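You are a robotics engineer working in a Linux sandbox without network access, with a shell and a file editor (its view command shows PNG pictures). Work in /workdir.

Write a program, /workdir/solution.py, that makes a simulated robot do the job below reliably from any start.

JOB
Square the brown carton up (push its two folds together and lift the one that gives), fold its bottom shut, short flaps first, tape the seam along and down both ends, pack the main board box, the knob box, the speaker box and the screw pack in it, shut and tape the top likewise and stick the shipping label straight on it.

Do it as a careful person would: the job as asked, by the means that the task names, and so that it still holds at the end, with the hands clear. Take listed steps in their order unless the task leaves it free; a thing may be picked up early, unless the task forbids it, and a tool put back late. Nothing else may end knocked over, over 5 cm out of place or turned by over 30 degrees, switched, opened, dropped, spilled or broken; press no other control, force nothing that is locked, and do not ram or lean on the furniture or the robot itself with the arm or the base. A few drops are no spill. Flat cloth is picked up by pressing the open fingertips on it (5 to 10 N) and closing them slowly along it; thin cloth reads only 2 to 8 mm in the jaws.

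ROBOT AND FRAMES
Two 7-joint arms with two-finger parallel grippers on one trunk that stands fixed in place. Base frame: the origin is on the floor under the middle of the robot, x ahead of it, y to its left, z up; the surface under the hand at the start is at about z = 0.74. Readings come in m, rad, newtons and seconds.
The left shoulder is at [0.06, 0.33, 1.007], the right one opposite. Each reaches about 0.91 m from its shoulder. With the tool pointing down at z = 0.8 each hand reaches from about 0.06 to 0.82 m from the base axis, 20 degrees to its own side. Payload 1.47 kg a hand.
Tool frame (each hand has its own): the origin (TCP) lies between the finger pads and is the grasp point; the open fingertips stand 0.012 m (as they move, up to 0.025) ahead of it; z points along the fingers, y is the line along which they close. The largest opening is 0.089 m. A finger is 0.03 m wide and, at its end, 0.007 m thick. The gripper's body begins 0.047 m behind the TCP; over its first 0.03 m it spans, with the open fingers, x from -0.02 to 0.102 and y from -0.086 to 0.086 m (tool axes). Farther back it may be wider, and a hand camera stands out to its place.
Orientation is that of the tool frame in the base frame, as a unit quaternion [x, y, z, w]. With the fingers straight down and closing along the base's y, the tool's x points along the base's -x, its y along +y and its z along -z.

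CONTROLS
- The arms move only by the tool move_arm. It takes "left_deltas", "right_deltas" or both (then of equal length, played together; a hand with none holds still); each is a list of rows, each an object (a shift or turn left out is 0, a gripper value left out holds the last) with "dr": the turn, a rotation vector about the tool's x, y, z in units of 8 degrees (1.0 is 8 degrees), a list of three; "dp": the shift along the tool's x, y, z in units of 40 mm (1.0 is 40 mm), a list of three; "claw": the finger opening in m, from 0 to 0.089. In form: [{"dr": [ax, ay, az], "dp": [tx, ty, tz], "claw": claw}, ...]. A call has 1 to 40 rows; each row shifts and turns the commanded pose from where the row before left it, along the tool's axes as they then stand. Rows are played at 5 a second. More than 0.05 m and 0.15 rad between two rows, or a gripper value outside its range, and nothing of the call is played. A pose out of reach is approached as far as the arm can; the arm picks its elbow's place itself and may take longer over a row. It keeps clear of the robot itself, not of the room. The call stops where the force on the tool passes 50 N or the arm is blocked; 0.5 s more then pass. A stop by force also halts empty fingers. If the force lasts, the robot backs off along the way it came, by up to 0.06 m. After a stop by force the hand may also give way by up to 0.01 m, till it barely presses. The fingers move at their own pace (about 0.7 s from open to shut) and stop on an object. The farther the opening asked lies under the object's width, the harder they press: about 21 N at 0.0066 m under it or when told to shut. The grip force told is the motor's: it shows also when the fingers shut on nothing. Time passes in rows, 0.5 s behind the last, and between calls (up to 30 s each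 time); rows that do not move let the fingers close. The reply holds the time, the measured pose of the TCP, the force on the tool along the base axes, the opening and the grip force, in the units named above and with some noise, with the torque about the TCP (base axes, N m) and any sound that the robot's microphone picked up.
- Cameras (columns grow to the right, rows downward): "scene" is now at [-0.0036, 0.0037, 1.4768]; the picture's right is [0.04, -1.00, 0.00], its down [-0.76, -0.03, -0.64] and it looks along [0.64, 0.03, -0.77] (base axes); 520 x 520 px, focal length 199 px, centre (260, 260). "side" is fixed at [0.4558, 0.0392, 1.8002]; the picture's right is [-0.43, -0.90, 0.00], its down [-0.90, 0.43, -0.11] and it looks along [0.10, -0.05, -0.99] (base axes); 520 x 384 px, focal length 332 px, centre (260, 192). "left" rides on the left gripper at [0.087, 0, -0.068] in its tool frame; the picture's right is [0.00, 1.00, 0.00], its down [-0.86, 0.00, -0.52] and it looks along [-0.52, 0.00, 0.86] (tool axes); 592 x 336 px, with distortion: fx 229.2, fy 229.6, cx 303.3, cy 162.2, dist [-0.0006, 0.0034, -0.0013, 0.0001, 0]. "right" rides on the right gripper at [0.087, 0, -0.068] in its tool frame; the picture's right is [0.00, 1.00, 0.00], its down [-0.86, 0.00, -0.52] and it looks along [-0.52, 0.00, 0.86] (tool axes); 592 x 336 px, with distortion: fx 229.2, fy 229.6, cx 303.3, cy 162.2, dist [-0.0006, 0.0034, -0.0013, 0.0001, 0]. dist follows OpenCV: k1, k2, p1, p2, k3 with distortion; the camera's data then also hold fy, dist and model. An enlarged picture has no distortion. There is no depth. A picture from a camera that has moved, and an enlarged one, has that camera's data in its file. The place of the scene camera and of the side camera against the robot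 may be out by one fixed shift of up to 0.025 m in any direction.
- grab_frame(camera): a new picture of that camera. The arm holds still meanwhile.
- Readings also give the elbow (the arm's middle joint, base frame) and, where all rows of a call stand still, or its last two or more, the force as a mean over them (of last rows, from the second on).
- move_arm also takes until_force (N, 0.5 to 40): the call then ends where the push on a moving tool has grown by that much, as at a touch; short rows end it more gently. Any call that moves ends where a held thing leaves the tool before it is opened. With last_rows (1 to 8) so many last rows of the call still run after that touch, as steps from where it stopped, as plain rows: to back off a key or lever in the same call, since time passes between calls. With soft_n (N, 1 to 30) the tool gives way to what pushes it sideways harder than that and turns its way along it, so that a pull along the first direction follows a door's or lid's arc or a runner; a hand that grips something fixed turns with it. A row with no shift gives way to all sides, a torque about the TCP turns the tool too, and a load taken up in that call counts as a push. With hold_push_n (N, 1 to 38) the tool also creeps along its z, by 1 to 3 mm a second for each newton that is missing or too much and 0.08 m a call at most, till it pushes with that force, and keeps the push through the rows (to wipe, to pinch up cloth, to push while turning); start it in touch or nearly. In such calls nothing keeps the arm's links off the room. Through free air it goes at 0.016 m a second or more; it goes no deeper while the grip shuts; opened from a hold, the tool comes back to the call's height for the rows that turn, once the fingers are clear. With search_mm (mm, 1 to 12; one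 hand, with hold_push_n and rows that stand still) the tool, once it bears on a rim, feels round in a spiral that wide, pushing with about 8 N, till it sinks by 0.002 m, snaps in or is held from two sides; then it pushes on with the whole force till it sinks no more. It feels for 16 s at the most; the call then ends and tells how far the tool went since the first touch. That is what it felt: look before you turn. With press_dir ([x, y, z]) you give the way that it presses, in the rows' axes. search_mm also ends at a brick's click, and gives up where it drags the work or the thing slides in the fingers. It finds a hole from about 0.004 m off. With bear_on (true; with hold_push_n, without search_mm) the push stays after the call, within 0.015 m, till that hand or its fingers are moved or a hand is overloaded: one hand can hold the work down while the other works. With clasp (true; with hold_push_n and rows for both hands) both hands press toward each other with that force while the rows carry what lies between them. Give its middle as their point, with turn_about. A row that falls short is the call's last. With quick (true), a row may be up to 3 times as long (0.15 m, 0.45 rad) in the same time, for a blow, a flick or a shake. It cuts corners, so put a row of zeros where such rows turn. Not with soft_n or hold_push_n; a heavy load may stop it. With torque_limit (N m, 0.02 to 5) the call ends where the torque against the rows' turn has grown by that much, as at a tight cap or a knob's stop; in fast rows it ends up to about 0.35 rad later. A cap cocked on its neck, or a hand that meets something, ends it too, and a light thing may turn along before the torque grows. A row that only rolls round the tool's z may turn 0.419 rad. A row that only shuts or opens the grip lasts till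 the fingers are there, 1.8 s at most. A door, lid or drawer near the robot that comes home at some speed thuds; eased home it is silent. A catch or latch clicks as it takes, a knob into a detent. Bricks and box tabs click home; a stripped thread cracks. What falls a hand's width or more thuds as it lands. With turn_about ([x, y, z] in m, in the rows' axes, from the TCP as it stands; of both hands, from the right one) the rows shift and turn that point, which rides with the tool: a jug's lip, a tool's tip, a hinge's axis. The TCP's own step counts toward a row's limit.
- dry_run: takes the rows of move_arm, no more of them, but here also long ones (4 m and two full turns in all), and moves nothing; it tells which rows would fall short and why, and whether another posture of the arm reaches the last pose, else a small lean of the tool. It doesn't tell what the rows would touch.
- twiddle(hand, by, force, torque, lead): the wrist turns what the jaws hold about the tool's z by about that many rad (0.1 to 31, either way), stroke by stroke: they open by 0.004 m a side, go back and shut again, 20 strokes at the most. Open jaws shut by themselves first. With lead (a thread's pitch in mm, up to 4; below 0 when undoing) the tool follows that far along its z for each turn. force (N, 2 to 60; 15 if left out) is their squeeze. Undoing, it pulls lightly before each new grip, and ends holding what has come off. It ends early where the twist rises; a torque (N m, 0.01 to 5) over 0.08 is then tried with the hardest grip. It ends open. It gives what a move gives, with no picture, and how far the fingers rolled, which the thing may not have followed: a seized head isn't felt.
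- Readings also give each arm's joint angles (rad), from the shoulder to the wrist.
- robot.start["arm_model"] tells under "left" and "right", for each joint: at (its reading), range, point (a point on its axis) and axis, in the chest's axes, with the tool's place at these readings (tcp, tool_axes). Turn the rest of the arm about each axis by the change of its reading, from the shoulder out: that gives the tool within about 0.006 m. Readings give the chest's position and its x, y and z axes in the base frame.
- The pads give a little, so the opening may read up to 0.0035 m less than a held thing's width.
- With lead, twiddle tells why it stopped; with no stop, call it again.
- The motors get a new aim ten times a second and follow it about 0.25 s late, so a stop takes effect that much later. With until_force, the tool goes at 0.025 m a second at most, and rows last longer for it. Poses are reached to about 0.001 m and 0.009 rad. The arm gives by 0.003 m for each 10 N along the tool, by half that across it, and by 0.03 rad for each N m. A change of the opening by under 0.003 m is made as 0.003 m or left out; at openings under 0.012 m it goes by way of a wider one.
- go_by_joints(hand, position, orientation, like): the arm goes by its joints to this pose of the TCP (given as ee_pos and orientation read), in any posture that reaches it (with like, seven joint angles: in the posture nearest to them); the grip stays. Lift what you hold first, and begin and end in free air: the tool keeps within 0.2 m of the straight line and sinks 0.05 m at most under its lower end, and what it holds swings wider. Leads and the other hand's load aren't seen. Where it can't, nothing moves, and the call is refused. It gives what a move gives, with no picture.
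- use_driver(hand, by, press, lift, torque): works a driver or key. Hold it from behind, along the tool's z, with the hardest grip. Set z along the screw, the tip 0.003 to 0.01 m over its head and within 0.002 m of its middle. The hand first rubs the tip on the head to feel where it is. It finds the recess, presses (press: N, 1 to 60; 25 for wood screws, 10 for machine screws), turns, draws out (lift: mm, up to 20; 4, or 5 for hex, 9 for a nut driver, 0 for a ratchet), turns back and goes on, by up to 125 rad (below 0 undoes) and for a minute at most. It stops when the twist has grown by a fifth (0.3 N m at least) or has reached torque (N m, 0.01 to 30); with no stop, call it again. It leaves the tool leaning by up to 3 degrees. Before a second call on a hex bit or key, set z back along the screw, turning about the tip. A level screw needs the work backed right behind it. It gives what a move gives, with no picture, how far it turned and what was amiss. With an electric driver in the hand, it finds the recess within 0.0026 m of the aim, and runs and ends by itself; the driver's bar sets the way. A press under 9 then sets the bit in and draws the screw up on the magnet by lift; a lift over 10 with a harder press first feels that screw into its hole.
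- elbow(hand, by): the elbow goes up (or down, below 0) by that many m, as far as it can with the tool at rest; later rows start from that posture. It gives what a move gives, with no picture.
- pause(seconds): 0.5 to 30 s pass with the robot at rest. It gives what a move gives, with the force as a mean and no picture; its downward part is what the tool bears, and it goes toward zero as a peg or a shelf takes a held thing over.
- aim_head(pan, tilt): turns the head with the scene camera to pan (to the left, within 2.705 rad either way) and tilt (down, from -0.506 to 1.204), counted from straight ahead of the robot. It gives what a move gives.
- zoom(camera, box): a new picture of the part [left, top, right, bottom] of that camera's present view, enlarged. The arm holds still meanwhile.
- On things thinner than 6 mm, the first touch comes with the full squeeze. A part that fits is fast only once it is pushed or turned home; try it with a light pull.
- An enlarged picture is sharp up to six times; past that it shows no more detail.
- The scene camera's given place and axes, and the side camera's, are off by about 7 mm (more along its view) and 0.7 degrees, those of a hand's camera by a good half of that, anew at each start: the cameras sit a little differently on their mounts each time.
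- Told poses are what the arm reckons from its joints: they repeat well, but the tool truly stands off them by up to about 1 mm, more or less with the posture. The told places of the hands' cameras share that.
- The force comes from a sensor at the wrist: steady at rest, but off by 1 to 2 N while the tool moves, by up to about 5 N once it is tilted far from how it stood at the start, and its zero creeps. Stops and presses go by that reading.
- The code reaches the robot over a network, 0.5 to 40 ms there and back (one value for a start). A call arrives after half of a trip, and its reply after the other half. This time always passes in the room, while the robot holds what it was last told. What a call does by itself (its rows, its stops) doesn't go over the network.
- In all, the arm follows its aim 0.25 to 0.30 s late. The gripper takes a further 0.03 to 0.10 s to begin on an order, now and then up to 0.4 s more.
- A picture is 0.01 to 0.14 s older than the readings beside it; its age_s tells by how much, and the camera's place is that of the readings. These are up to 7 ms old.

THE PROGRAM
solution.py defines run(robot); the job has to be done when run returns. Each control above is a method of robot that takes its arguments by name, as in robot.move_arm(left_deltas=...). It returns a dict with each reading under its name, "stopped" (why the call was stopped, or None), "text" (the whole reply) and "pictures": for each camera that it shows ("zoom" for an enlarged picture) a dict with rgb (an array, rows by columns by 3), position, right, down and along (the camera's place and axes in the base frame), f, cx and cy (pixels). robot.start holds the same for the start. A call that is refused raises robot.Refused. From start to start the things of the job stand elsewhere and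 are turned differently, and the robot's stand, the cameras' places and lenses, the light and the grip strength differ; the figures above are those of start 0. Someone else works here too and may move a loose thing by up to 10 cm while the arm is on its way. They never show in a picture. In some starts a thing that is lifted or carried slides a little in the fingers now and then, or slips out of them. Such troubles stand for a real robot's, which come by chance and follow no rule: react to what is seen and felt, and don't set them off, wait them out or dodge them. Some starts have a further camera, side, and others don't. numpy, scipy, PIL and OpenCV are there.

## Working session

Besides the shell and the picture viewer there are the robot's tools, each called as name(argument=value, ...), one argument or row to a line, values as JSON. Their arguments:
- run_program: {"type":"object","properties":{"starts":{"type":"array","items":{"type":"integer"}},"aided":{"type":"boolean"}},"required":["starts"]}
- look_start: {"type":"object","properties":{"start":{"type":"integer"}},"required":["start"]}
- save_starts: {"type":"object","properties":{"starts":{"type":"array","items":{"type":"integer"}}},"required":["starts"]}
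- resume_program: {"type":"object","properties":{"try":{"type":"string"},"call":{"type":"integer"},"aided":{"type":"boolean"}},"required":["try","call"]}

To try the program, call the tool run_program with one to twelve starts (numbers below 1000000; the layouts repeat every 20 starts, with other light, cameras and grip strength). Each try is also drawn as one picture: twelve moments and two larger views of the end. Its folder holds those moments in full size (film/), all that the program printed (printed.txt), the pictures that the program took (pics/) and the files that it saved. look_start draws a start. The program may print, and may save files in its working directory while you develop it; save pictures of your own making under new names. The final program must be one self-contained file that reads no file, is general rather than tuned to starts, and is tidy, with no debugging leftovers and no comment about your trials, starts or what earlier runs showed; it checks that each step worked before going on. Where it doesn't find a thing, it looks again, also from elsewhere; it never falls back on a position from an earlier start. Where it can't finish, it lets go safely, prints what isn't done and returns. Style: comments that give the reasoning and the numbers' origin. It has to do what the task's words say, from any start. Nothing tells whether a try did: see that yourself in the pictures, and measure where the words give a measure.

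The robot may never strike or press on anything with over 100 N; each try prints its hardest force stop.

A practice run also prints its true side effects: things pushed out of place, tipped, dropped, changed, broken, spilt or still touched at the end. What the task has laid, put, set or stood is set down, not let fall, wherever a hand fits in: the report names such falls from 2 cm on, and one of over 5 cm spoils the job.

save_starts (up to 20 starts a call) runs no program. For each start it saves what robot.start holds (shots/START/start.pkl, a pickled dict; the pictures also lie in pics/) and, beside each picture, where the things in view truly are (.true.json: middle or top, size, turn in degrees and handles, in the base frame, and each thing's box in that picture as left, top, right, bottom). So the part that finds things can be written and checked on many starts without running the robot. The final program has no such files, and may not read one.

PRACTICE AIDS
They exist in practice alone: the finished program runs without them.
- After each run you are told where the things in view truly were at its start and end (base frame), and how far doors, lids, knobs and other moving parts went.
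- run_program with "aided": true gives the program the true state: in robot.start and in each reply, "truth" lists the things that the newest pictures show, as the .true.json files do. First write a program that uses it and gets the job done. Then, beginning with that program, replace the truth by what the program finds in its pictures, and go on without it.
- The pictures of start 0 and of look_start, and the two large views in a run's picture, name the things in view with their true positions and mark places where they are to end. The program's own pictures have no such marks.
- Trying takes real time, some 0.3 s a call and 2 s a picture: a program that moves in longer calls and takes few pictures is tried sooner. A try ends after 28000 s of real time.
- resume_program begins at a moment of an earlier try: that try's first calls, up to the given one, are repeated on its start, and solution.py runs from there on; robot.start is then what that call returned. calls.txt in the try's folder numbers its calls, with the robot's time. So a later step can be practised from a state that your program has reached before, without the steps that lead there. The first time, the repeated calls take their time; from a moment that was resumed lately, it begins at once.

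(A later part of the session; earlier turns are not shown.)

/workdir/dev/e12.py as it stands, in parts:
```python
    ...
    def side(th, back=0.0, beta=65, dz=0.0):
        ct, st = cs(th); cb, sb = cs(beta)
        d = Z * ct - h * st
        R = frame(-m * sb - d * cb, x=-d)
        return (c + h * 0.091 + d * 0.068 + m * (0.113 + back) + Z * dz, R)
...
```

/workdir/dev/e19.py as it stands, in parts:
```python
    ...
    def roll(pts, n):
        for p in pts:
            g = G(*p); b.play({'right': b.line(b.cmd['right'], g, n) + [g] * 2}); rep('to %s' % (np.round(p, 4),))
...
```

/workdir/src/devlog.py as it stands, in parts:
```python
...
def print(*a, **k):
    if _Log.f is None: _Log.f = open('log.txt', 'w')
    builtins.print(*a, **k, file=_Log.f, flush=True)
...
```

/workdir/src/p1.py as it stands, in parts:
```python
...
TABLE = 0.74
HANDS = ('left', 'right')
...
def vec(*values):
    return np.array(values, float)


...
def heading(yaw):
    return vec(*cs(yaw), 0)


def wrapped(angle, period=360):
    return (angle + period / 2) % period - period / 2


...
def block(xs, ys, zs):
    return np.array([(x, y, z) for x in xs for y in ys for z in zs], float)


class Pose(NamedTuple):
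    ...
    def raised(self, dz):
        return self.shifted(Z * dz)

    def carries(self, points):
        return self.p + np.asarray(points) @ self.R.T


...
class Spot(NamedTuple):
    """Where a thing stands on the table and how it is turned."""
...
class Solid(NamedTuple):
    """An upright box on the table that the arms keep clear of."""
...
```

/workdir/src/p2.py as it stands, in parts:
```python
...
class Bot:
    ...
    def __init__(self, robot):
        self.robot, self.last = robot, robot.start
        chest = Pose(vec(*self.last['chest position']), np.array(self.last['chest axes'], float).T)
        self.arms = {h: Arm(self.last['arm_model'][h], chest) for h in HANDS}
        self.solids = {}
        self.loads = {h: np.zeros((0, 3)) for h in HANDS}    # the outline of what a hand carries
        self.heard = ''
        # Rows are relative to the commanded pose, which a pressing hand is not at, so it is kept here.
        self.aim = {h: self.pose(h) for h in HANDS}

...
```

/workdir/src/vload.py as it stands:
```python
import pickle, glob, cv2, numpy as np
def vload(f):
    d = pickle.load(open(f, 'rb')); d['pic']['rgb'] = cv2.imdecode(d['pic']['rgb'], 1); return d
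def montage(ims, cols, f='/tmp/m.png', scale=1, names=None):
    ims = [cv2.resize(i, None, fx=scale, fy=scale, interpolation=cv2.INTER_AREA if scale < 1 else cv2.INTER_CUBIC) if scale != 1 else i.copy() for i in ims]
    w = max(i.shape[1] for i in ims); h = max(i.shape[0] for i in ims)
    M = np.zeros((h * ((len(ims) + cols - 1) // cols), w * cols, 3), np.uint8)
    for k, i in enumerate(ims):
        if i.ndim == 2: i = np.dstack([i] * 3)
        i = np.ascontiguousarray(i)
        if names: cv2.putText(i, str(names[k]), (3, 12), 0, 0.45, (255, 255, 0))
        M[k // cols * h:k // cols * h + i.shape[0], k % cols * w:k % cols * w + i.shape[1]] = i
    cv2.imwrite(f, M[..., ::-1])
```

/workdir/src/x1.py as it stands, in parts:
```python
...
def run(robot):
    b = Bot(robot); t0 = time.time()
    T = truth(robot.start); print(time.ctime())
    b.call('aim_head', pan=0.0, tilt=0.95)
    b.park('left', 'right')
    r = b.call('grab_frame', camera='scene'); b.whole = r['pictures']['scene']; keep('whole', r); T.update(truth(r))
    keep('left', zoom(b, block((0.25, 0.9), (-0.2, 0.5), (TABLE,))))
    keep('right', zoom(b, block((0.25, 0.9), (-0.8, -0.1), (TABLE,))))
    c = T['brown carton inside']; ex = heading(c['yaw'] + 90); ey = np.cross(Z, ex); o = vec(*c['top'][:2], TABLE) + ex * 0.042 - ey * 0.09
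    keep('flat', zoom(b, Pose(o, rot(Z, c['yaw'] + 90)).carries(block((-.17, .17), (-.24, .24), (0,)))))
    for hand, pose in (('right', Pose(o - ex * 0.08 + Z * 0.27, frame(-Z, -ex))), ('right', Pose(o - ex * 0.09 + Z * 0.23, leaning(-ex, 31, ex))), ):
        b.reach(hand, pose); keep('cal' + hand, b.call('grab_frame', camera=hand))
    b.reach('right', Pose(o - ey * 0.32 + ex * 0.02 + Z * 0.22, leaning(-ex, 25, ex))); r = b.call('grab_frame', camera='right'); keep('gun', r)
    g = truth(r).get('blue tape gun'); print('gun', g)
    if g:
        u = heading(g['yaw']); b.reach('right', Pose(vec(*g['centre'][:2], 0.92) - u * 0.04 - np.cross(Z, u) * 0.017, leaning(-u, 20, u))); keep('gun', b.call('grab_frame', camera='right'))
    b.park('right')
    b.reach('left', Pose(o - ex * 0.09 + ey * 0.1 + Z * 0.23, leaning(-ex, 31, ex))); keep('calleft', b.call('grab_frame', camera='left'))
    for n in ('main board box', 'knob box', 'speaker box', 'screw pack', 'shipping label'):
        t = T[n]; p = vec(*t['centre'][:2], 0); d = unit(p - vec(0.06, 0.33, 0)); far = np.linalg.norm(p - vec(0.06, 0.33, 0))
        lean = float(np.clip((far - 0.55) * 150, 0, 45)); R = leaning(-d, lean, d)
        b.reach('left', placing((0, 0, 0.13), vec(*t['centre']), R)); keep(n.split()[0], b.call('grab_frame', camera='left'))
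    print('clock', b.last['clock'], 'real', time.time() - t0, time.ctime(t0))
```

```bash
cd /workdir/src; cat > p3.py <<'EOF'

# ---------------------------------------------------------------- things

# A colour is log(R/B), 2 log(G/sqrt(RB)) and a little of log brightness, each less the table's.
# Shade, exposure and a camera's colour cast drop out of the first two.
BROWN, ORANGE, BLUE = vec(0.74, 0.06, 0), vec(1.35, 0.26, 0), vec(-0.6, -0.03, 0)
WHITE, PINK, GREEN, YELLOW = vec(0.24, -0.05, 0), vec(0.47, -0.61, 0), vec(-0.08, 0.92, 0), vec(1.7, 1.04, 0)
PAPER = WHITE + vec(0, 0, 0.07)


def box(x, y, z):
    """The corners of a box; a single number stands for plus and minus that."""
    return block(*[(-v, v) if np.isscalar(v) else v for v in (x, y, z)])


def drum(x, y, radius, z):
    return np.array([vec(x, y, level) + radius * heading(a) for a in range(0, 360, 15) for level in z])


class Shape(NamedTuple):
    """What a thing looks like, in its own frame, whose origin is on the table."""
    colour: np.ndarray
    parts: tuple            # convex parts whose common outline is looked for
    period: float = 180     # it looks the same when turned by this
    vague: tuple = ()       # parts of uncertain place that may hide some of that outline
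    bulk: tuple = ()        # parts of other colours, which only count as obstacles
    ground: np.ndarray = vec(0, 0, 0)    # the colour that it is seen against

    @property
    def size(self):
        return np.ptp(np.vstack(self.parts), axis=0)

    def solids(self, spot):
        ends = [(part.min(0), part.max(0)) for part in self.parts + self.vague + self.bulk]
        return [Solid(Spot(*spot.pose.carries((low + high) / 2)[:2], spot.yaw), (*(high - low)[:2], high[2]))
                for low, high in ends]


# Sizes are measured on the things. An item's long side is its x.
ITEMS = {'main board box': Shape(PINK, (box(0.0525, 0.026, (0, 0.026)),)),
         'knob box': Shape(WHITE, (box(0.039, 0.021, (0, 0.028)),)),
         'speaker box': Shape(GREEN, (box(0.023, 0.023, (0, 0.03)),), 90),
         'screw pack': Shape(YELLOW, (drum(0, 0, 0.023, (0, 0.033)),), 15)}

# The tape gun lies on its side. Its x runs from the handle to the roller, along the handle's middle.
GUN = Shape(BLUE, (box((-0.1535, -0.025), 0.0105, (0.008, 0.05)), drum(0.0355, 0.023, 0.037, (0.057,))), 360,
            bulk=(drum(0.0355, 0.023, 0.0535, (0, 0.058)), box((0.03, 0.154), (-0.048, 0.005), (0, 0.058))))

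# The label lies on the feeder and stands out over its front; x points from its front to its back.
LABEL = Shape(PAPER, (box(0.057, 0.046, (0.075,)),), 180, bulk=(box((-0.033, 0.085), 0.06, (0, 0.075)),))

LEAFLET = Shape(WHITE, (np.vstack([box((0,), 0.21, (0.005,)), box((0.135,), 0.21, (0.265,))]),), 360,
                bulk=(box((0, 0.193), 0.21, (0, 0.265)),))

# The carton's x runs along its long walls. LONG and WIDE are half its outside, WALL is its height.
LONG, WIDE, WALL, FLAP = 0.117, 0.0925, 0.096, 0.092
END = WALL / 2 + FLAP

# Flat, its origin is the middle of the long wall that lies on the table, and the fold at -x is a little raised.
FLAT = Shape(BROWN, (box(0.113, END, (0, 0.003)), box((-0.293, -0.067), END, (0.0105, 0.0135)),
                     np.vstack([box((0.113,), END - 0.004, (0.0065,)), box((-0.063,), END - 0.004, (0.0135,))]),
                     np.vstack([box((-0.117,), END - 0.004, (0,)), box((-0.293,), END - 0.004, (0.007,))]),
                     np.vstack([box((0.115,), WALL / 2, (0, 0.0065)), box((-0.295,), WALL / 2, (0.007, 0.0135))])), 360)
TUBE = Shape(BROWN, (box(LONG - 0.003, END, (0, 2 * WIDE)), box(LONG, END - 0.004, (0.003, 2 * WIDE - 0.003))))


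def standing(rim, shut=False):
    """The carton with its rim so high over the table."""
    flaps = () if shut else (box(LONG + 0.004, WIDE + 0.004, (rim + 0.004, rim + FLAP)),)
    return Shape(BROWN, (box(LONG, WIDE, (0.001, rim + 0.003 * shut)),), vague=flaps)


# ---------------------------------------------------------------- seeing

# How far a fit may go from its first guess: shifts along x, y and z, turns about them, and a lean of z toward x.
ON_TABLE = vec(0.05, 0.05, 0, 0, 0, 0.5, 0)
LEANING = ON_TABLE + vec(0, 0, 0, 0, 0, 0, 0.5)


def moved(pose, by):
    lean = np.array([[1, 0, math.sin(by[6])], [0, 1, 0], [0, 0, math.cos(by[6])]]) if len(by) > 6 else np.eye(3)
    return Pose(pose.carries(by[:3]), pose.R @ Rotation.from_rotvec(by[3:6]).as_matrix() @ lean)


def spot_of(pose):
    return Spot(*pose.p[:2], math.degrees(math.atan2(pose.R[1, 0], pose.R[0, 0])))


def sample(image, uv):
    return cv2.remap(image, np.float32(uv - 0.5), None, cv2.INTER_LINEAR, borderMode=cv2.BORDER_REPLICATE)


class Edges(NamedTuple):
    """Points on a thing's outline, and where the picture shows its edge beside each."""
    local: np.ndarray
    normals: np.ndarray
    seen: np.ndarray
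    sharp: np.ndarray

    def misfit(self, view, pose):
        return ((view.project(pose.carries(self.local)) - self.seen) * self.normals).sum(1)


class View:
    """A picture without distortion. The camera's axes are right, down and along."""

    def __init__(self, picture):
        self.told = self.camera = Pose(vec(*picture['position']),
                                       np.column_stack([picture[k] for k in ('right', 'down', 'along')]))
        self.f, self.centre = picture['f'], vec(picture['cx'], picture['cy'])
        self.size = vec(*picture['rgb'].shape[1::-1])
        r, g, b = np.log(cv2.GaussianBlur(np.float32(picture['rgb']), (0, 0), 0.7) + 4).transpose(2, 0, 1)
        self.colours = np.dstack([r - b, 2 * g - r - b, 0.05 * (r + g + b)])

    def project(self, points):
        local = (points - self.camera.p) @ self.camera.R
        return self.centre + self.f * local[..., :2] / np.maximum(local[..., 2:], 0.01)

    def onto(self, uv, z):
        """Where the rays through these pixels meet the level z."""
        rays = np.hstack([(uv - self.centre) / self.f, np.ones((len(uv), 1))]) @ self.camera.R.T
        return self.camera.p + rays * (z - self.camera.p[2]) / rays[:, 2:]

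    def shows(self, uv):
        return ((uv > 4) & (uv < self.size - 4)).all(-1)

    def scale(self, point):
        """Pixels to a metre, at this point."""
        return self.f / np.linalg.norm(point - self.camera.p)

    def likeness(self, colour, ground=vec(0, 0, 0)):
        apart = np.linalg.norm((self.colours - colour)[..., :2], axis=2)
        return np.float32(np.clip(1.15 - apart / np.linalg.norm(colour - ground), 0, 1))

    def depth(self, shape):
        """How far each pixel's colour lies along the way from the ground's to the thing's."""
        way = shape.colour - shape.ground
        return np.float32(np.clip((self.colours - shape.ground) @ way / (way @ way), 0, 1))

    def outline(self, shape, pose):
        """Points every few pixels along the visible outline, in the thing's frame, with their outward normals."""
        hulls = []
        for part in shape.parts + shape.vague:
            uv = self.project(pose.carries(part))
            order = cv2.convexHull(np.float32(uv), returnPoints=False)[:, 0]
            sides = np.roll(uv[order], -1, 0) - uv[order]
            lengths = np.linalg.norm(sides, axis=1)
            hulls.append((part[order], uv[order], sides[:, ::-1] * (1, -1) / lengths[:, None], lengths))
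        local, normals = [], []
        for corners, _, outward, lengths in hulls[:len(shape.parts)]:
            for a, b, normal, count in zip(corners, np.roll(corners, -1, 0), outward, np.minimum(lengths // 5 + 1, 60)):
                local += [a + (b - a) * (k + 0.5) / count for k in range(int(count))]
                normals += [normal] * int(count)
        local, normals = np.array(local), np.array(normals)
        beside = self.project(pose.carries(local)) + 0.5 * normals
        free = self.shows(beside)
        for _, corners, outward, _ in hulls:
            free &= ((beside[:, None] - corners) * outward).sum(2).max(1) > 0
        return local[free], normals[free]

    def edges(self, shape, pose, reach, depth):
        """Looks across the outline, by reach either way, for the step from the thing's colour to the ground's."""
        local, normals = self.outline(shape, pose)
        if len(local) < 10:
            return None
        uv, span = self.project(pose.carries(local)), max(reach * self.scale(pose.p), 3)
        across = np.arange(-span - 3, span + 3, 0.25)
        profiles = sample(depth, uv[:, None] + across[:, None] * normals[:, None])
        slope = np.arange(-12, 13) * np.exp(-(np.arange(-12, 13) / 7) ** 2)
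        steps = cv2.filter2D(profiles, -1, -2 * slope[None] / abs(slope).sum())
        best = (steps * (1 - 0.5 * abs(across) / span) * (abs(across) <= span)).argmax(1)
        return Edges(local, normals, uv + across[best, None] * normals, steps[np.arange(len(best)), best] > 0.2)

    def fit(self, shape, guess, give=ON_TABLE):
        """Moves the outline onto the picture's edges. Returns the pose and the share of the outline borne out."""
        depth, by = self.depth(shape), np.zeros(7)
        for reach in np.geomspace(min(shape.size[:2].min() / 3, 0.04), 0.003, 5):
            edges = self.edges(shape, moved(guess, by * give), reach, depth)
            if edges is None:
                return guess, 0
            slack = max(reach * self.scale(guess.p) / 4, 0.7)
            by = least_squares(lambda t: np.append(edges.misfit(self, moved(guess, t * give)) * edges.sharp / slack, t),
                               by, loss='cauchy', max_nfev=12).x
        pose = moved(guess, by * give)
        near = abs(edges.misfit(self, pose)) < max(0.002 * self.scale(pose.p), 1.2)
        inside = sample(self.likeness(shape.colour, shape.ground), (edges.seen - 2 * edges.normals)[None])[0]
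        return pose, np.mean(near & edges.sharp & (inside > 0.35))

    def search(self, shape, around, radius, yaws=None, give=ON_TABLE, allowed=lambda spot: True):
        """The best fit within radius of around. Fits start where a stencil of the outline best matches the colour."""
        cell, level = shape.size[:2].min() / 12, TABLE + np.vstack(shape.parts)[:, 2].mean()
        rim = int(np.linalg.norm(np.vstack(shape.parts), axis=1).max() / cell) + 4
        steps = np.arange(-int(radius / cell) - rim, int(radius / cell) + rim + 1) * cell
        grid = np.dstack([*np.meshgrid(around[0] + steps, around[1] + steps), np.full((len(steps),) * 2, level)])
        uv = self.project(grid)
        plan = sample(self.likeness(shape.colour, shape.ground), uv) * self.shows(uv)
        yaws = np.arange(0, shape.period, 15) if yaws is None else yaws
        matches = []
        for yaw in yaws:
            stencil = np.zeros((2 * rim + 1,) * 2, np.float32)
            for part in shape.parts + shape.vague:
                shadow = self.onto(self.project(Spot(*around[:2], yaw).pose.carries(part)), level)[:, :2] - around[:2]
                cv2.fillConvexPoly(stencil, cv2.convexHull(np.int32(np.round(shadow / cell + rim))), 1)
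            border = cv2.dilate(stencil, np.ones((5, 5))) - stencil
            matches.append(cv2.matchTemplate(np.float32(plan), stencil / stencil.sum() - border / border.sum(), cv2.TM_CCORR))
        matches, fits = np.array(matches), [(None, 0)]
        for _ in range(6):
            turn, row, column = np.unravel_index(matches.argmax(), matches.shape)
            if matches[turn, row, column] < 0.1:
                break
            matches[:, max(row - 5, 0):row + 6, max(column - 5, 0):column + 6] = 0
            pose, share = self.fit(shape, Spot(*grid[row + rim, column + rim, :2], yaws[turn]).pose, give)
            if allowed(spot_of(pose)):
                fits.append((pose, share))
        return max(fits, key=lambda fit: fit[1])

    def table_colour(self):
        """The table fills a good third of the work area, and but for the gun's handle nothing there is bluer."""
        uv = self.project(block(np.arange(0.45, 0.7, 0.01), np.arange(-0.6, 0.35, 0.01), (TABLE,)))
        colours = sample(self.colours, uv[None, self.shows(uv)])[0]
        ranked = colours[colours[:, 0].argsort()]
        return np.median(ranked[len(ranked) // 10:len(ranked) // 3], 0)


def calibrate(views, guess):
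    """Finds how each camera sits on its mount from (camera, view) pairs of the flat carton.

    A hand camera's errors change sides when the hand is turned round, so the views together fix the carton's
    place; the carton in turn fixes the scene camera. The spreads are those stated for the cameras."""
    cameras = ('scene',) + HANDS
    spread = np.concatenate([[0.02] * 3, [0.01] * 3] + [[0.003] * 3, [0.005] * 3] * 2 + [ON_TABLE])

    def place(t):
        mounts = dict(zip(cameras, (t * spread)[:18].reshape(3, 6)))
        for camera, view in views:
            view.camera = moved(view.told, mounts[camera])
        return mounts, moved(guess, (t * spread)[18:])

    # Each view is first fitted alone, so that its edges are the right ones whatever its camera's error.
    sights = []
    for _, view in views:
        pose = view.fit(FLAT, view.fit(FLAT, guess)[0], vec(0.01, 0.01, 0.02, 0.02, 0.02, 0.02, 0))[0]
        sights.append((view, view.edges(FLAT, pose, 0.003, view.depth(FLAT))))
    if any(edges is None for _, edges in sights):
        return None

    def misfits(t):
        pose = place(t)[1]
        return np.concatenate([edges.misfit(view, pose)[edges.sharp] / view.scale(pose.p) for view, edges in sights])

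    t = np.zeros(len(spread))
    for slack in (0.01, 0.002):
        t = least_squares(lambda t: np.append(misfits(t) / slack, t), t, loss='soft_l1').x
    return (*place(t), np.median(abs(misfits(t))))
EOF
cat > v1.py <<'EOF'
exec(open('p1.py').read()); exec(open('p3.py').read())
from vload import *
import time, sys
np.set_printoptions(precision=4, suppress=True, linewidth=200)
def draw(pic, view, shape, pose, im=None, col=(255, 0, 0)):
    im = pic['rgb'].copy() if im is None else im
    if pose is None: return im
    local, _ = view.outline(shape, pose)
    for u, v in view.project(pose.carries(local)): cv2.circle(im, (int(u), int(v)), 0, col)
    return im
def tspot(T, n):
    t = T[n]; c = t['centre']
    if n == 'brown carton': return Spot(c[0], c[1], t['yaw'] + 180)
    if n == 'blue tape gun': return Spot(*(vec(*c) - 0.017 * heading(t['yaw'] + 90))[:2], t['yaw'])
    if n == 'leaflet': return Spot(*(vec(*c) - 0.0965 * heading(t['yaw'] + 90))[:2], t['yaw'] + 90)
    return Spot(c[0], c[1], t['yaw'] + 90)
def err(pose, s, period):
    if pose is None: return 'NONE'
    e = spot_of(pose); d = (pose.p - s.pose.p) @ s.pose.R
    return '(%.1f %.1f mm %.1f)' % (d[0] * 1000, d[1] * 1000, wrapped(e.yaw - s.yaw, period))
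if __name__ == '__main__':
  ims = []
  for s in (0, 13, 14):
    D = [vload(f) for f in sorted(glob.glob('../runs/030_start%d/v*.pkl' % s))]
    T = {t['name']: t for d in D for t in d.get('truth', [])}
    cam = ['scene'] * 4 + ['right'] * 4 + ['left'] * 6
    Vs = [View(d['pic']) for d in D]
    tc = {'scene': Vs[0].table_colour(), 'right': Vs[5].table_colour(), 'left': Vs[8].table_colour()}; print(s, tc)
    for v, c in zip(Vs, cam): v.colours -= tc[c]
    t0 = time.time(); pose, sh = Vs[0].search(FLAT, vec(0.52, -0.12), 0.25, np.arange(45, 140, 15)); ts = tspot(T, 'brown carton')
    print('flat', err(pose, ts, 360), sh, time.time() - t0)
    for k in (3, 4, 5, 8):
        p, sh = Vs[k].fit(FLAT, pose); print('  view', k, err(p, ts, 360), '%.2f' % sh)
    t0 = time.time(); mounts, p, res = calibrate([(cam[k], Vs[k]) for k in (3, 4, 5, 8)], pose); print('cal', err(p, ts, 360), res, time.time() - t0)
    for c in mounts: print('  ', c, mounts[c])
    for v, c in zip(Vs, cam): v.camera = moved(v.told, mounts[c])
    im = D[1]['pic']['rgb'].copy()
    for k, (n, shp) in enumerate(list(ITEMS.items()) + [('shipping label', LABEL)]):
        t0 = time.time(); p, sh = Vs[1].search(shp, vec(0.55, 0.12), 0.35); ts = tspot(T, n); t1 = time.time() - t0
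        draw(None, Vs[1], shp, p, im)
        q, sh2 = Vs[9 + k].search(shp, vec(ts.x + .03, ts.y - .02), 0.11)
        print(n, err(p, ts, shp.period), '%.2f %.1fs' % (sh, t1), 'hand', err(q, ts, shp.period), '%.2f' % sh2)
    ims.append(im)
    p, sh = Vs[2].search(GUN, vec(0.55, -0.55), 0.25); ts = tspot(T, 'blue tape gun'); im = draw(D[2]['pic'], Vs[2], GUN, p)
    print('gun', err(p, ts, 360), '%.2f' % sh, *[(err(q, ts, 360), round(sh, 2)) for q, sh in (Vs[k].fit(GUN, p) for k in (6, 7))])
    ims.append(im)
    p, sh = Vs[0].search(LEAFLET, vec(0.8, -0.15), 0.25, np.arange(-30, 31, 15)); ims.append(draw(D[0]['pic'], Vs[0], LEAFLET, p))
    if 'leaflet' in T: print('leaflet', err(p, tspot(T, 'leaflet'), 360), sh)
  montage(ims, 3)
EOF
python3 v1.py
```

```text
0 {'scene': array([-0.2347,  0.0763,  0.6892], dtype=float32), 'right': array([-0.2176,  0.0647,  0.7223], dtype=float32), 'left': array([-0.2157,  0.0608,  0.7263], dtype=float32)}
flat (4.1 -15.4 mm 0.1) 0.9666666666666667 1.2062108516693115
  view 3 (7.2 -14.7 mm 0.1) 0.53
  view 4 (5.0 -1.2 mm -0.7) 0.54
  view 5 (6.6 -2.5 mm -0.5) 0.52
  view 8 (3.2 -6.9 mm -0.4) 0.84
cal (0.8 -1.1 mm -0.4) 8.207896619554372e-05 1.6652390956878662
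   scene [ 0.0068  0.0099  0.0135 -0.0012  0.0036  0.0064]
   left [ 0.0026  0.0014  0.0029 -0.0096  0.0002  0.0004]
   right [-0.0011 -0.0028  0.0083 -0.0003  0.004  -0.0018]
main board box (0.6 3.3 mm 0.4) 1.00 0.8s hand (0.2 1.6 mm 0.5) 1.00
knob box (-3.9 -0.6 mm 0.0) 1.00 0.7s hand (-1.6 -0.2 mm -0.0) 1.00
speaker box (-1.4 6.2 mm -0.9) 0.75 0.8s hand (-0.0 -0.7 mm -0.2) 1.00
screw pack (4.5 -5.0 mm 4.5) 0.93 0.8s hand (1.1 -0.8 mm -2.8) 1.00
shipping label (19.8 -2.0 mm -89.2) 0.49 0.7s hand (1.0 2.2 mm 0.4) 0.94
gun (0.7 6.1 mm -1.0) 0.56 ('(1.8 1.1 mm 1.2)', np.float64(0.72)) ('(2.8 1.8 mm 1.3)', np.float64(0.66))
leaflet (-60.4 -20.4 mm 17.3) 0.2786885245901639
13 {'scene': array([-0.3171,  0.115 ,  0.717 ], dtype=float32), 'right': array([-0.1747,  0.1046,  0.7246], dtype=float32), 'left': array([-0.1342,  0.063 ,  0.6914], dtype=float32)}
flat (0.4 6.9 mm 0.1) 0.9906542056074766 0.9764242172241211
  view 3 (3.5 7.3 mm 0.3) 0.73
  view 4 (0.7 5.4 mm 0.2) 0.96
  view 5 (2.0 -3.7 mm 0.3) 0.73
  view 8 (-5.0 -5.8 mm 0.8) 0.56
cal (1.0 1.2 mm 0.4) 6.737534049374244e-05 1.7267658710479736
   scene [ 0.0098  0.0065  0.0158  0.0101 -0.0089  0.0012]
   left [-0.0059  0.0042  0.0059 -0.0013 -0.0025  0.0057]
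   right [-0.0007  0.0021  0.0039 -0.0029  0.0023 -0.0013]
main board box (-4.4 -1.6 mm 0.3) 1.00 0.6s hand (-1.8 1.7 mm 0.1) 1.00
knob box (3.9 3.6 mm 1.2) 1.00 0.6s hand (1.1 -1.5 mm 1.2) 1.00
speaker box (2.5 -0.8 mm -0.7) 1.00 0.7s hand (0.1 -2.5 mm -0.3) 0.80
screw pack (1.7 0.9 mm 3.9) 0.90 0.7s hand (0.8 -1.2 mm -5.5) 0.87
shipping label (-4.0 2.5 mm 0.6) 0.53 0.6s hand (40.0 1.6 mm -89.2) 0.53
gun (1.9 5.2 mm -0.6) 0.57 ('(2.9 5.5 mm 2.7)', np.float64(0.55)) ('(2.4 3.1 mm 1.4)', np.float64(0.68))
leaflet (290.4 295.2 mm -1.3) 0.21875
14 {'scene': array([-0.2245,  0.0617,  0.7451], dtype=float32), 'right': array([-0.2206,  0.0696,  0.7587], dtype=float32), 'left': array([-0.2445,  0.0785,  0.7315], dtype=float32)}
flat (-8.3 -15.6 mm -0.2) 1.0 1.0422840118408203
  view 3 (-6.8 -15.4 mm 0.2) 0.77
  view 4 (-2.9 4.1 mm 0.1) 0.99
  view 5 (2.1 -0.4 mm 0.3) 0.94
  view 8 (1.0 0.3 mm -0.5) 0.55
cal (-0.2 1.4 mm -0.1) 5.52248092422125e-05 1.713512897491455
   scene [ 0.0022  0.0156  0.0009  0.0024 -0.0047  0.005 ]
   left [ 0.0001  0.0026 -0.0063 -0.0033  0.0051 -0.0028]
   right [ 0.0017  0.0013  0.0018 -0.0016  0.0008  0.0044]
main board box (-0.3 -0.8 mm 1.1) 1.00 0.6s hand (2.0 -0.7 mm -0.1) 1.00
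knob box (-2.6 -0.3 mm 0.5) 1.00 0.8s hand (0.6 -3.9 mm -0.1) 1.00
speaker box (1.7 -2.0 mm -1.4) 0.79 0.7s hand (2.9 3.3 mm 0.0) 1.00
screw pack (1.1 2.7 mm 0.8) 1.00 0.9s hand (-2.9 -0.7 mm -7.4) 1.00
shipping label (-1.4 0.3 mm 0.4) 0.56 0.7s hand (-2.3 0.2 mm 0.7) 0.85
gun (-4.2 5.5 mm -1.3) 0.64 ('(2.7 3.8 mm 1.1)', np.float64(0.77)) ('(0.4 4.3 mm 1.0)', np.float64(0.67))
```

```bash
cd /workdir/src; cat > v2.py <<'EOF'
exec(open('v1.py').read().split("if __name__")[0])
from scipy.sparse import lil_matrix
cams = ('scene', 'left', 'right')
for s in (0, 13, 14):
    D = [vload(f) for f in sorted(glob.glob('../runs/030_start%d/v*.pkl' % s))]
    T = {t['name']: t for d in D for t in d.get('truth', [])}
    cam = ['scene'] * 4 + ['right'] * 4 + ['left'] * 6
    Vs = [View(d['pic']) for d in D]
    tc = {'scene': Vs[0].table_colour(), 'right': Vs[5].table_colour(), 'left': Vs[8].table_colour()}
    for v, c in zip(Vs, cam): v.colours -= tc[c]
    mounts, p, res = calibrate([(cam[k], Vs[k]) for k in (3, 4, 5, 8)], tspot(T, 'brown carton').pose)
    m0 = np.concatenate([mounts[c] for c in cams])
    for v, c in zip(Vs, cam): v.camera = moved(v.told, mounts[c])
    things = dict(ITEMS); things['brown carton'] = FLAT
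    names = list(things); obs = []
    for k in range(1, 14):
        for i, n in enumerate(names):
            p, sh = Vs[k].fit(things[n], tspot(T, n).pose)
            if sh < 0.6 and not (n == 'brown carton' and sh > 0.4): continue
            e = Vs[k].edges(things[n], p, 0.003, Vs[k].depth(things[n]))
            if len(e.local) > 20: obs.append((k, i, e))
    spread = np.concatenate([[0.02] * 3, [0.01] * 3] + [[0.004] * 3, [0.007] * 3] * 2 + [[.0003, .0003, .005]] * 5 + [[.01] * 3] + [[0.003] * 3] + [[0.3]] + [[0.0005] * 3, [0.001] * 3] * 14)
    def res(t, show=False):
        x = t * spread; out = []
        for k, i, e in obs:
            v = Vs[k]; c = cams.index(cam[k]); v.camera = moved(v.told, x[6 * c:6 * c + 6] + x[40 + 6 * k:46 + 6 * k] * (c > 0))
            d = x[18 + 3 * i:21 + 3 * i]; pose = moved(tspot(T, names[i]).pose, vec(d[0], d[1], 0, 0, 0, d[2] + (names[i] == 'screw pack') * 0))
            loc = e.local
            if i == 4: loc = (loc - vec(-.09, 0, 0)) * (1 + vec(x[33], x[34], 0)) + vec(-.09 + x[36], 0, x[37])
            r = (e._replace(local=loc).misfit(v, pose) - x[39] * 0)[e.sharp]
            if show: print('    ', k, names[i], len(r), '%.2f %.2f px' % (np.median(r), np.median(abs(r))), '%.2f mm/px' % (1000 / v.scale(pose.p)))
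            out.append(r / (0.3 * math.sqrt(len(r) / 6)))
        return np.concatenate(out + [t])
    t = np.zeros(len(spread)); t[:18] = m0 / spread[:18]
    t = least_squares(res, t, loss='soft_l1').x; x = t * spread
    print(s); print(m0.reshape(3, 6)); print(x[:18].reshape(3, 6)); print('things', x[18:33]); print('scale', x[33:35], 'shift', x[36:38]); print('per view', abs(x[40:].reshape(14, 6)[4:]).max(0))
    if s == 0: res(t, True)
EOF
python3 v2.py
```

```text
0
[[ 0.0067  0.0099  0.0135 -0.0012  0.0037  0.0064]
 [ 0.0025  0.0015  0.0029 -0.0095  0.0003  0.0003]
 [-0.0011 -0.0028  0.0083 -0.0003  0.0041 -0.0018]]
[[ 0.0078  0.0066  0.0168 -0.006   0.0057  0.0034]
 [ 0.0037  0.0024  0.0035 -0.0048  0.0007 -0.0014]
 [-0.0009 -0.0011  0.0099  0.0052  0.0029 -0.0036]]
things [ 0.0001 -0.0003  0.0087 -0.0001 -0.0002  0.003  -0.0004  0.0002  0.0006  0.0003 -0.0017 -0.0029 -0.      0.0003 -0.004 ]
scale [-0.0033 -0.0058] shift [-0.0007  0.0001]
per view [0.0013 0.0009 0.0021 0.0029 0.0064 0.0047]
     1 main board box 41 -0.04 0.22 px 1.63 mm/px
     1 knob box 37 0.09 0.13 px 1.63 mm/px
     1 speaker box 22 0.29 0.31 px 1.80 mm/px
     1 screw pack 28 0.32 0.37 px 1.96 mm/px
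     1 brown carton 92 0.16 0.18 px 1.64 mm/px
     2 brown carton 121 0.09 0.13 px 1.72 mm/px
     3 screw pack 34 -0.32 0.49 px 1.29 mm/px
     3 brown carton 260 0.20 0.23 px 1.08 mm/px
     4 main board box 48 0.15 0.15 px 2.16 mm/px
     4 speaker box 21 0.30 0.30 px 2.88 mm/px
     4 screw pack 29 0.36 0.44 px 2.45 mm/px
     4 brown carton 188 0.17 0.22 px 1.65 mm/px
     5 main board box 58 0.07 0.14 px 2.00 mm/px
     5 brown carton 200 -0.10 0.15 px 1.48 mm/px
     6 brown carton 109 0.12 0.26 px 2.25 mm/px
     7 brown carton 73 -0.17 0.51 px 2.06 mm/px
     8 main board box 53 0.00 0.12 px 1.76 mm/px
     8 knob box 43 0.10 0.14 px 2.13 mm/px
     8 brown carton 200 -0.16 0.18 px 1.45 mm/px
     9 main board box 74 -0.16 0.16 px 0.99 mm/px
     9 knob box 41 0.05 0.27 px 1.29 mm/px
     9 speaker box 59 0.01 0.12 px 1.33 mm/px
     9 brown carton 81 0.14 0.37 px 1.26 mm/px
     10 main board box 64 0.12 0.12 px 1.04 mm/px
     10 knob box 60 0.05 0.16 px 0.98 mm/px
     11 main board box 68 0.14 0.27 px 1.40 mm/px
     11 knob box 41 0.02 0.11 px 1.32 mm/px
     11 speaker box 48 -0.12 0.14 px 1.00 mm/px
     11 brown carton 33 -0.23 0.54 px 2.08 mm/px
     12 screw pack 54 0.13 0.51 px 1.00 mm/px
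     12 brown carton 68 0.11 0.23 px 1.35 mm/px
     13 knob box 39 0.23 0.23 px 1.67 mm/px
     13 speaker box 35 0.07 0.23 px 1.37 mm/px
     13 screw pack 42 0.24 0.60 px 1.73 mm/px
     13 brown carton 61 -0.21 0.25 px 2.15 mm/px
13
[[ 0.0096  0.0065  0.0159  0.0101 -0.0087  0.0012]
 [-0.0059  0.0042  0.0059 -0.0013 -0.0025  0.0057]
 [-0.0007  0.0021  0.0039 -0.0029  0.0023 -0.0013]]
[[ 0.0083  0.0036  0.0192  0.0074 -0.0046  0.0058]
 [-0.0015  0.0064  0.0064  0.0068 -0.0132  0.0019]
 [ 0.0002  0.0023  0.006  -0.0006 -0.0005 -0.0001]]
things [-0.0004  0.0002  0.0037  0.0001  0.0007  0.0139 -0.0004 -0.0003 -0.0021  0.     -0.0002  0.0215  0.      0.0005  0.004 ]
scale [-0.0022 -0.0021] shift [ 0.0002 -0.0001]
per view [0.0014 0.0009 0.0022 0.0015 0.0084 0.0036]
14
[[ 0.0023  0.0156  0.0008  0.0024 -0.0048  0.0049]
 [ 0.0001  0.0026 -0.0062 -0.0033  0.0052 -0.0028]
 [ 0.0017  0.0013  0.0018 -0.0015  0.0009  0.0044]]
[[ 0.0044  0.0146  0.0054  0.0016 -0.006   0.0037]
 [-0.0003 -0.0004 -0.0042 -0.003   0.0044 -0.004 ]
 [ 0.0016  0.0006  0.0046 -0.0026  0.0018  0.0042]]
things [-0.0004  0.0004  0.0037  0.0004 -0.0004 -0.0039  0.0013 -0.0001 -0.0008  0.      0.0002  0.264   0.      0.0006  0.0006]
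scale [-0.0053 -0.0051] shift [ 0.0002 -0.0005]
per view [0.0015 0.0013 0.0019 0.0015 0.0018 0.0014]
```

```bash
cd /workdir/src; cat > v3.py <<'EOF'
exec(open('v1.py').read().split("if __name__")[0])
ims = []
for s in (0, 13, 14):
    D = [vload(f) for f in sorted(glob.glob('../runs/030_start%d/v*.pkl' % s))]
    T = {t['name']: t for d in D for t in d.get('truth', [])}
    cam = ['scene'] * 4 + ['right'] * 4 + ['left'] * 6
    Vs = [View(d['pic']) for d in D]
    tc = {'scene': Vs[0].table_colour(), 'right': Vs[5].table_colour(), 'left': Vs[8].table_colour()}
    for v, c in zip(Vs, cam): v.colours -= tc[c]
    mounts, p, res = calibrate([(cam[k], Vs[k]) for k in (3, 4, 5, 8)], tspot(T, 'brown carton').pose)
    for v, c in zip(Vs, cam): v.camera = moved(v.told, mounts[c])
    for k, n, shp, half in ((1, 'shipping label', LABEL, 60), (13, 'shipping label', LABEL, 110), (2, 'blue tape gun', GUN, 110), (7, 'blue tape gun', GUN, 160)):
        v = Vs[k]; p = tspot(T, n).pose; u, w = v.project(p.p + Z * 0.05)
        src = D[k]['pic']['rgb'] if shp is GUN else np.dstack([(v.depth(shp) * 255).astype(np.uint8)] * 3)
        sc = 220 / half; M = np.array([[sc, 0, 220 - sc * (u - .5)], [0, sc, 220 - sc * (w - .5)]])
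        im = cv2.warpAffine(src, M, (440, 440), flags=cv2.INTER_CUBIC)
        for a, b in v.project(p.carries(v.outline(shp, p)[0])): cv2.circle(im, (int(220 + sc * (a - u)), int(220 + sc * (b - w))), 1, (255, 0, 0))
        ims.append(im)
montage(ims, 4)
EOF
python3 v3.py
```

```text
(no output)
```

View /tmp/m.png

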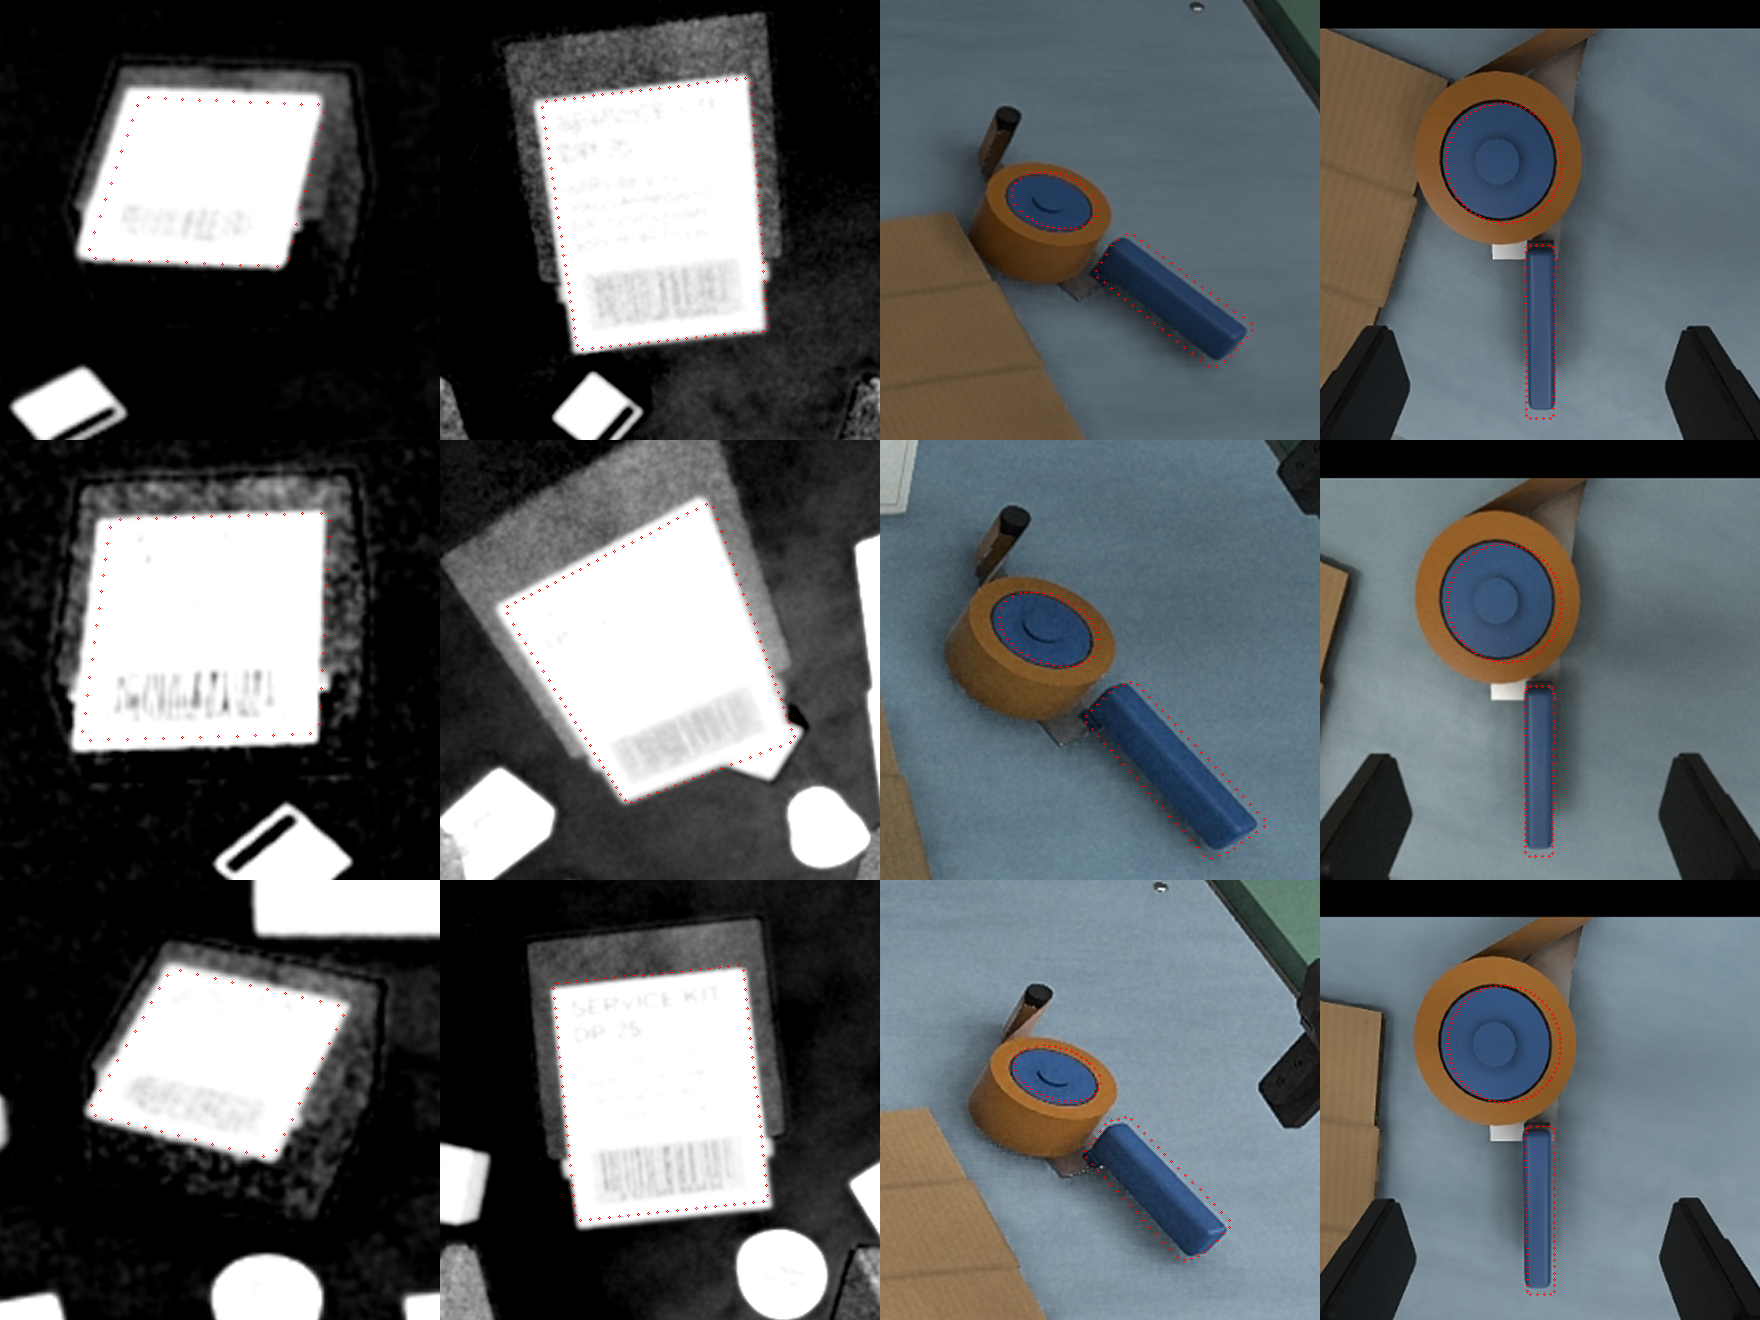

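```bash
cd /workdir/src
sed -i 's/(way @ way), 0, 1))/(way @ way), -0.1, 1.15))/; s/max(0.002 \* self.scale(pose.p), 1.2)/max(0.0025 * self.scale(pose.p), 1.5)/' p3.py
cat > v4.py <<'EOF'
exec(open('v1.py').read().split("if __name__")[0])
M = {0: [[0.0078,0.0066,0.0168,-0.006,0.0057,0.0034],[0.0037,0.0024,0.0035,-0.0048,0.0007,-0.0014],[-0.0009,-0.0011,0.0099,0.0052,0.0029,-0.0036]],
13: [[0.0083,0.0036,0.0192,0.0074,-0.0046,0.0058],[-0.0015,0.0064,0.0064,0.0068,-0.0132,0.0019],[0.0002,0.0023,0.006,-0.0006,-0.0005,-0.0001]],
14: [[0.0044,0.0146,0.0054,0.0016,-0.006,0.0037],[-0.0003,-0.0004,-0.0042,-0.003,0.0044,-0.004],[0.0016,0.0006,0.0046,-0.0026,0.0018,0.0042]]}
data = {}
for s in M:
    D = [vload(f) for f in sorted(glob.glob('../runs/030_start%d/v*.pkl' % s))]
    T = {t['name']: t for d in D for t in d.get('truth', [])}
    cam = [0] * 4 + [2] * 4 + [1] * 6
    Vs = [View(d['pic']) for d in D]
    tc = {0: Vs[0].table_colour(), 2: Vs[5].table_colour(), 1: Vs[8].table_colour()}
    for v, c in zip(Vs, cam): v.colours -= tc[c]; v.camera = moved(v.told, np.array(M[s][c]))
    data[s] = D, T, Vs
def gun(x):
    u0, u1, t, hz, hu, hv, r, z, ch = x
    return Shape(BLUE, (np.vstack([box((u0, u1), t, (0.029 - hz + ch, 0.029 + hz - ch)), box((u0, u1), t - ch, (0.029 - hz, 0.029 + hz))]), drum(hu, hv, r, (z,))), 360)
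if __name__ == '__main__':
  x = np.array([-.151, -.027, .0105, .017, .0355, .026, .036, .057, .003]); off = np.zeros(9)
  from scipy.optimize import minimize
  for it in range(4):
    obs = []
    for i, (s, (D, T, Vs)) in enumerate(data.items()):
        for k in (2, 3, 4, 5, 6, 7):
            p, sh = Vs[k].fit(gun(x), tspot(T, 'blue tape gun').pose)
            e = Vs[k].edges(gun(x), p, 0.004, Vs[k].depth(GUN))
            if e is None or sh < .4: continue
            V = np.vstack(gun(x).parts); 
            # express each sample as a mix of its two nearest collinear vertices
            idx = []
            for q in e.local:
                d = np.linalg.norm(V - q, axis=1); L = np.linalg.norm(V[:, None] - V, axis=2); c = d[:, None] + d - L + 1e-6 * L; a, b = np.unravel_index(c.argmin(), c.shape)
                idx.append((a, b, d[a] / (d[a] + d[b] + 1e-12)))
            a, b, w = map(np.array, zip(*idx)); obs.append((Vs[k], e, a, b, w, tspot(T, 'blue tape gun').pose, sh, s, k, p))
    def res(y):
        V = np.vstack(gun(y[:9]).parts); out = [(y[:9] - x) / 0.003]
        for j, (v, e, a, b, w, p, *_) in enumerate(obs):
            d = y[9 + 3 * j:12 + 3 * j]; out.append(d / vec(.002, .002, .012))
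            out.append(e._replace(local=V[a] * (1 - w[:, None]) + V[b] * w[:, None]).misfit(v, moved(p, vec(d[0], d[1], 0, 0, 0, d[2])))[e.sharp])
        return np.concatenate(out)
    y = least_squares(res, np.append(x, np.zeros(3 * len(obs))), loss='soft_l1', x_scale=0.001).x; x = y[:9]; print(x)
  print([(o[7], o[8], round(o[6], 2), err(o[9], spot_of(o[5]), 360)) for o in obs])
  for s in (0, 13):
    D, T, Vs = data[s]; sp = tspot(T, 'leaflet'); v = Vs[0]
    im = cv2.resize(D[0]['pic']['rgb'], None, fx=4, fy=4, interpolation=cv2.INTER_CUBIC)
    for q in v.project(sp.pose.carries(np.vstack([box((0,), .21, (0,)), box((.135,), .21, (.265,)), box((.193,), .21, (0,))]))): cv2.circle(im, tuple(int(a * 4) for a in q), 3, (255, 0, 0), -1)
    u, w = (v.project(sp.pose.p + Z * .1) * 4).astype(int); cv2.imwrite('/tmp/l%d.png' % s, im[w - 250:w + 200, u - 300:u + 300, ::-1])
  montage([cv2.imread('/tmp/l%d.png' % s)[..., ::-1] for s in (0, 13)], 2)
EOF
python3 v4.py
```

```text
[-0.1503 -0.0251  0.0105  0.0159  0.0367  0.0266  0.0357  0.0552  0.0022]
[-0.1503 -0.0247  0.0104  0.0155  0.0369  0.0268  0.0357  0.0547  0.0017]
[-0.1503 -0.0246  0.0104  0.0151  0.037   0.0269  0.0356  0.0545  0.0014]
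[-0.1503 -0.0246  0.0103  0.015   0.037   0.027   0.0356  0.0544  0.0012]
[(0, 2, np.float64(0.96), '(0.6 -0.5 mm 0.8)'), (0, 3, np.float64(0.95), '(0.7 -0.8 mm 1.2)'), (0, 4, np.float64(0.96), '(-0.0 1.0 mm 1.0)'), (0, 5, np.float64(0.98), '(2.9 -1.2 mm 0.8)'), (0, 6, np.float64(1.0), '(0.5 -0.1 mm 0.4)'), (0, 7, np.float64(0.99), '(0.0 0.1 mm 0.3)'), (13, 2, np.float64(0.98), '(-0.5 -0.3 mm 0.2)'), (13, 3, np.float64(1.0), '(-0.9 0.1 mm -0.6)'), (13, 4, np.float64(0.97), '(-0.4 2.4 mm 0.6)'), (13, 5, np.float64(0.9), '(3.8 -1.8 mm 1.5)'), (13, 6, np.float64(0.97), '(1.1 1.3 mm 0.3)'), (13, 7, np.float64(0.99), '(0.9 0.8 mm 0.1)'), (14, 2, np.float64(0.96), '(-1.5 1.9 mm 0.2)'), (14, 3, np.float64(0.93), '(-1.5 1.6 mm 0.8)'), (14, 4, np.float64(0.97), '(-3.3 2.4 mm 0.6)'), (14, 5, np.float64(0.94), '(-0.6 -0.2 mm 0.8)'), (14, 6, np.float64(1.0), '(0.3 1.4 mm 0.1)'), (14, 7, np.float64(1.0), '(-1.0 2.3 mm -0.2)')]
```

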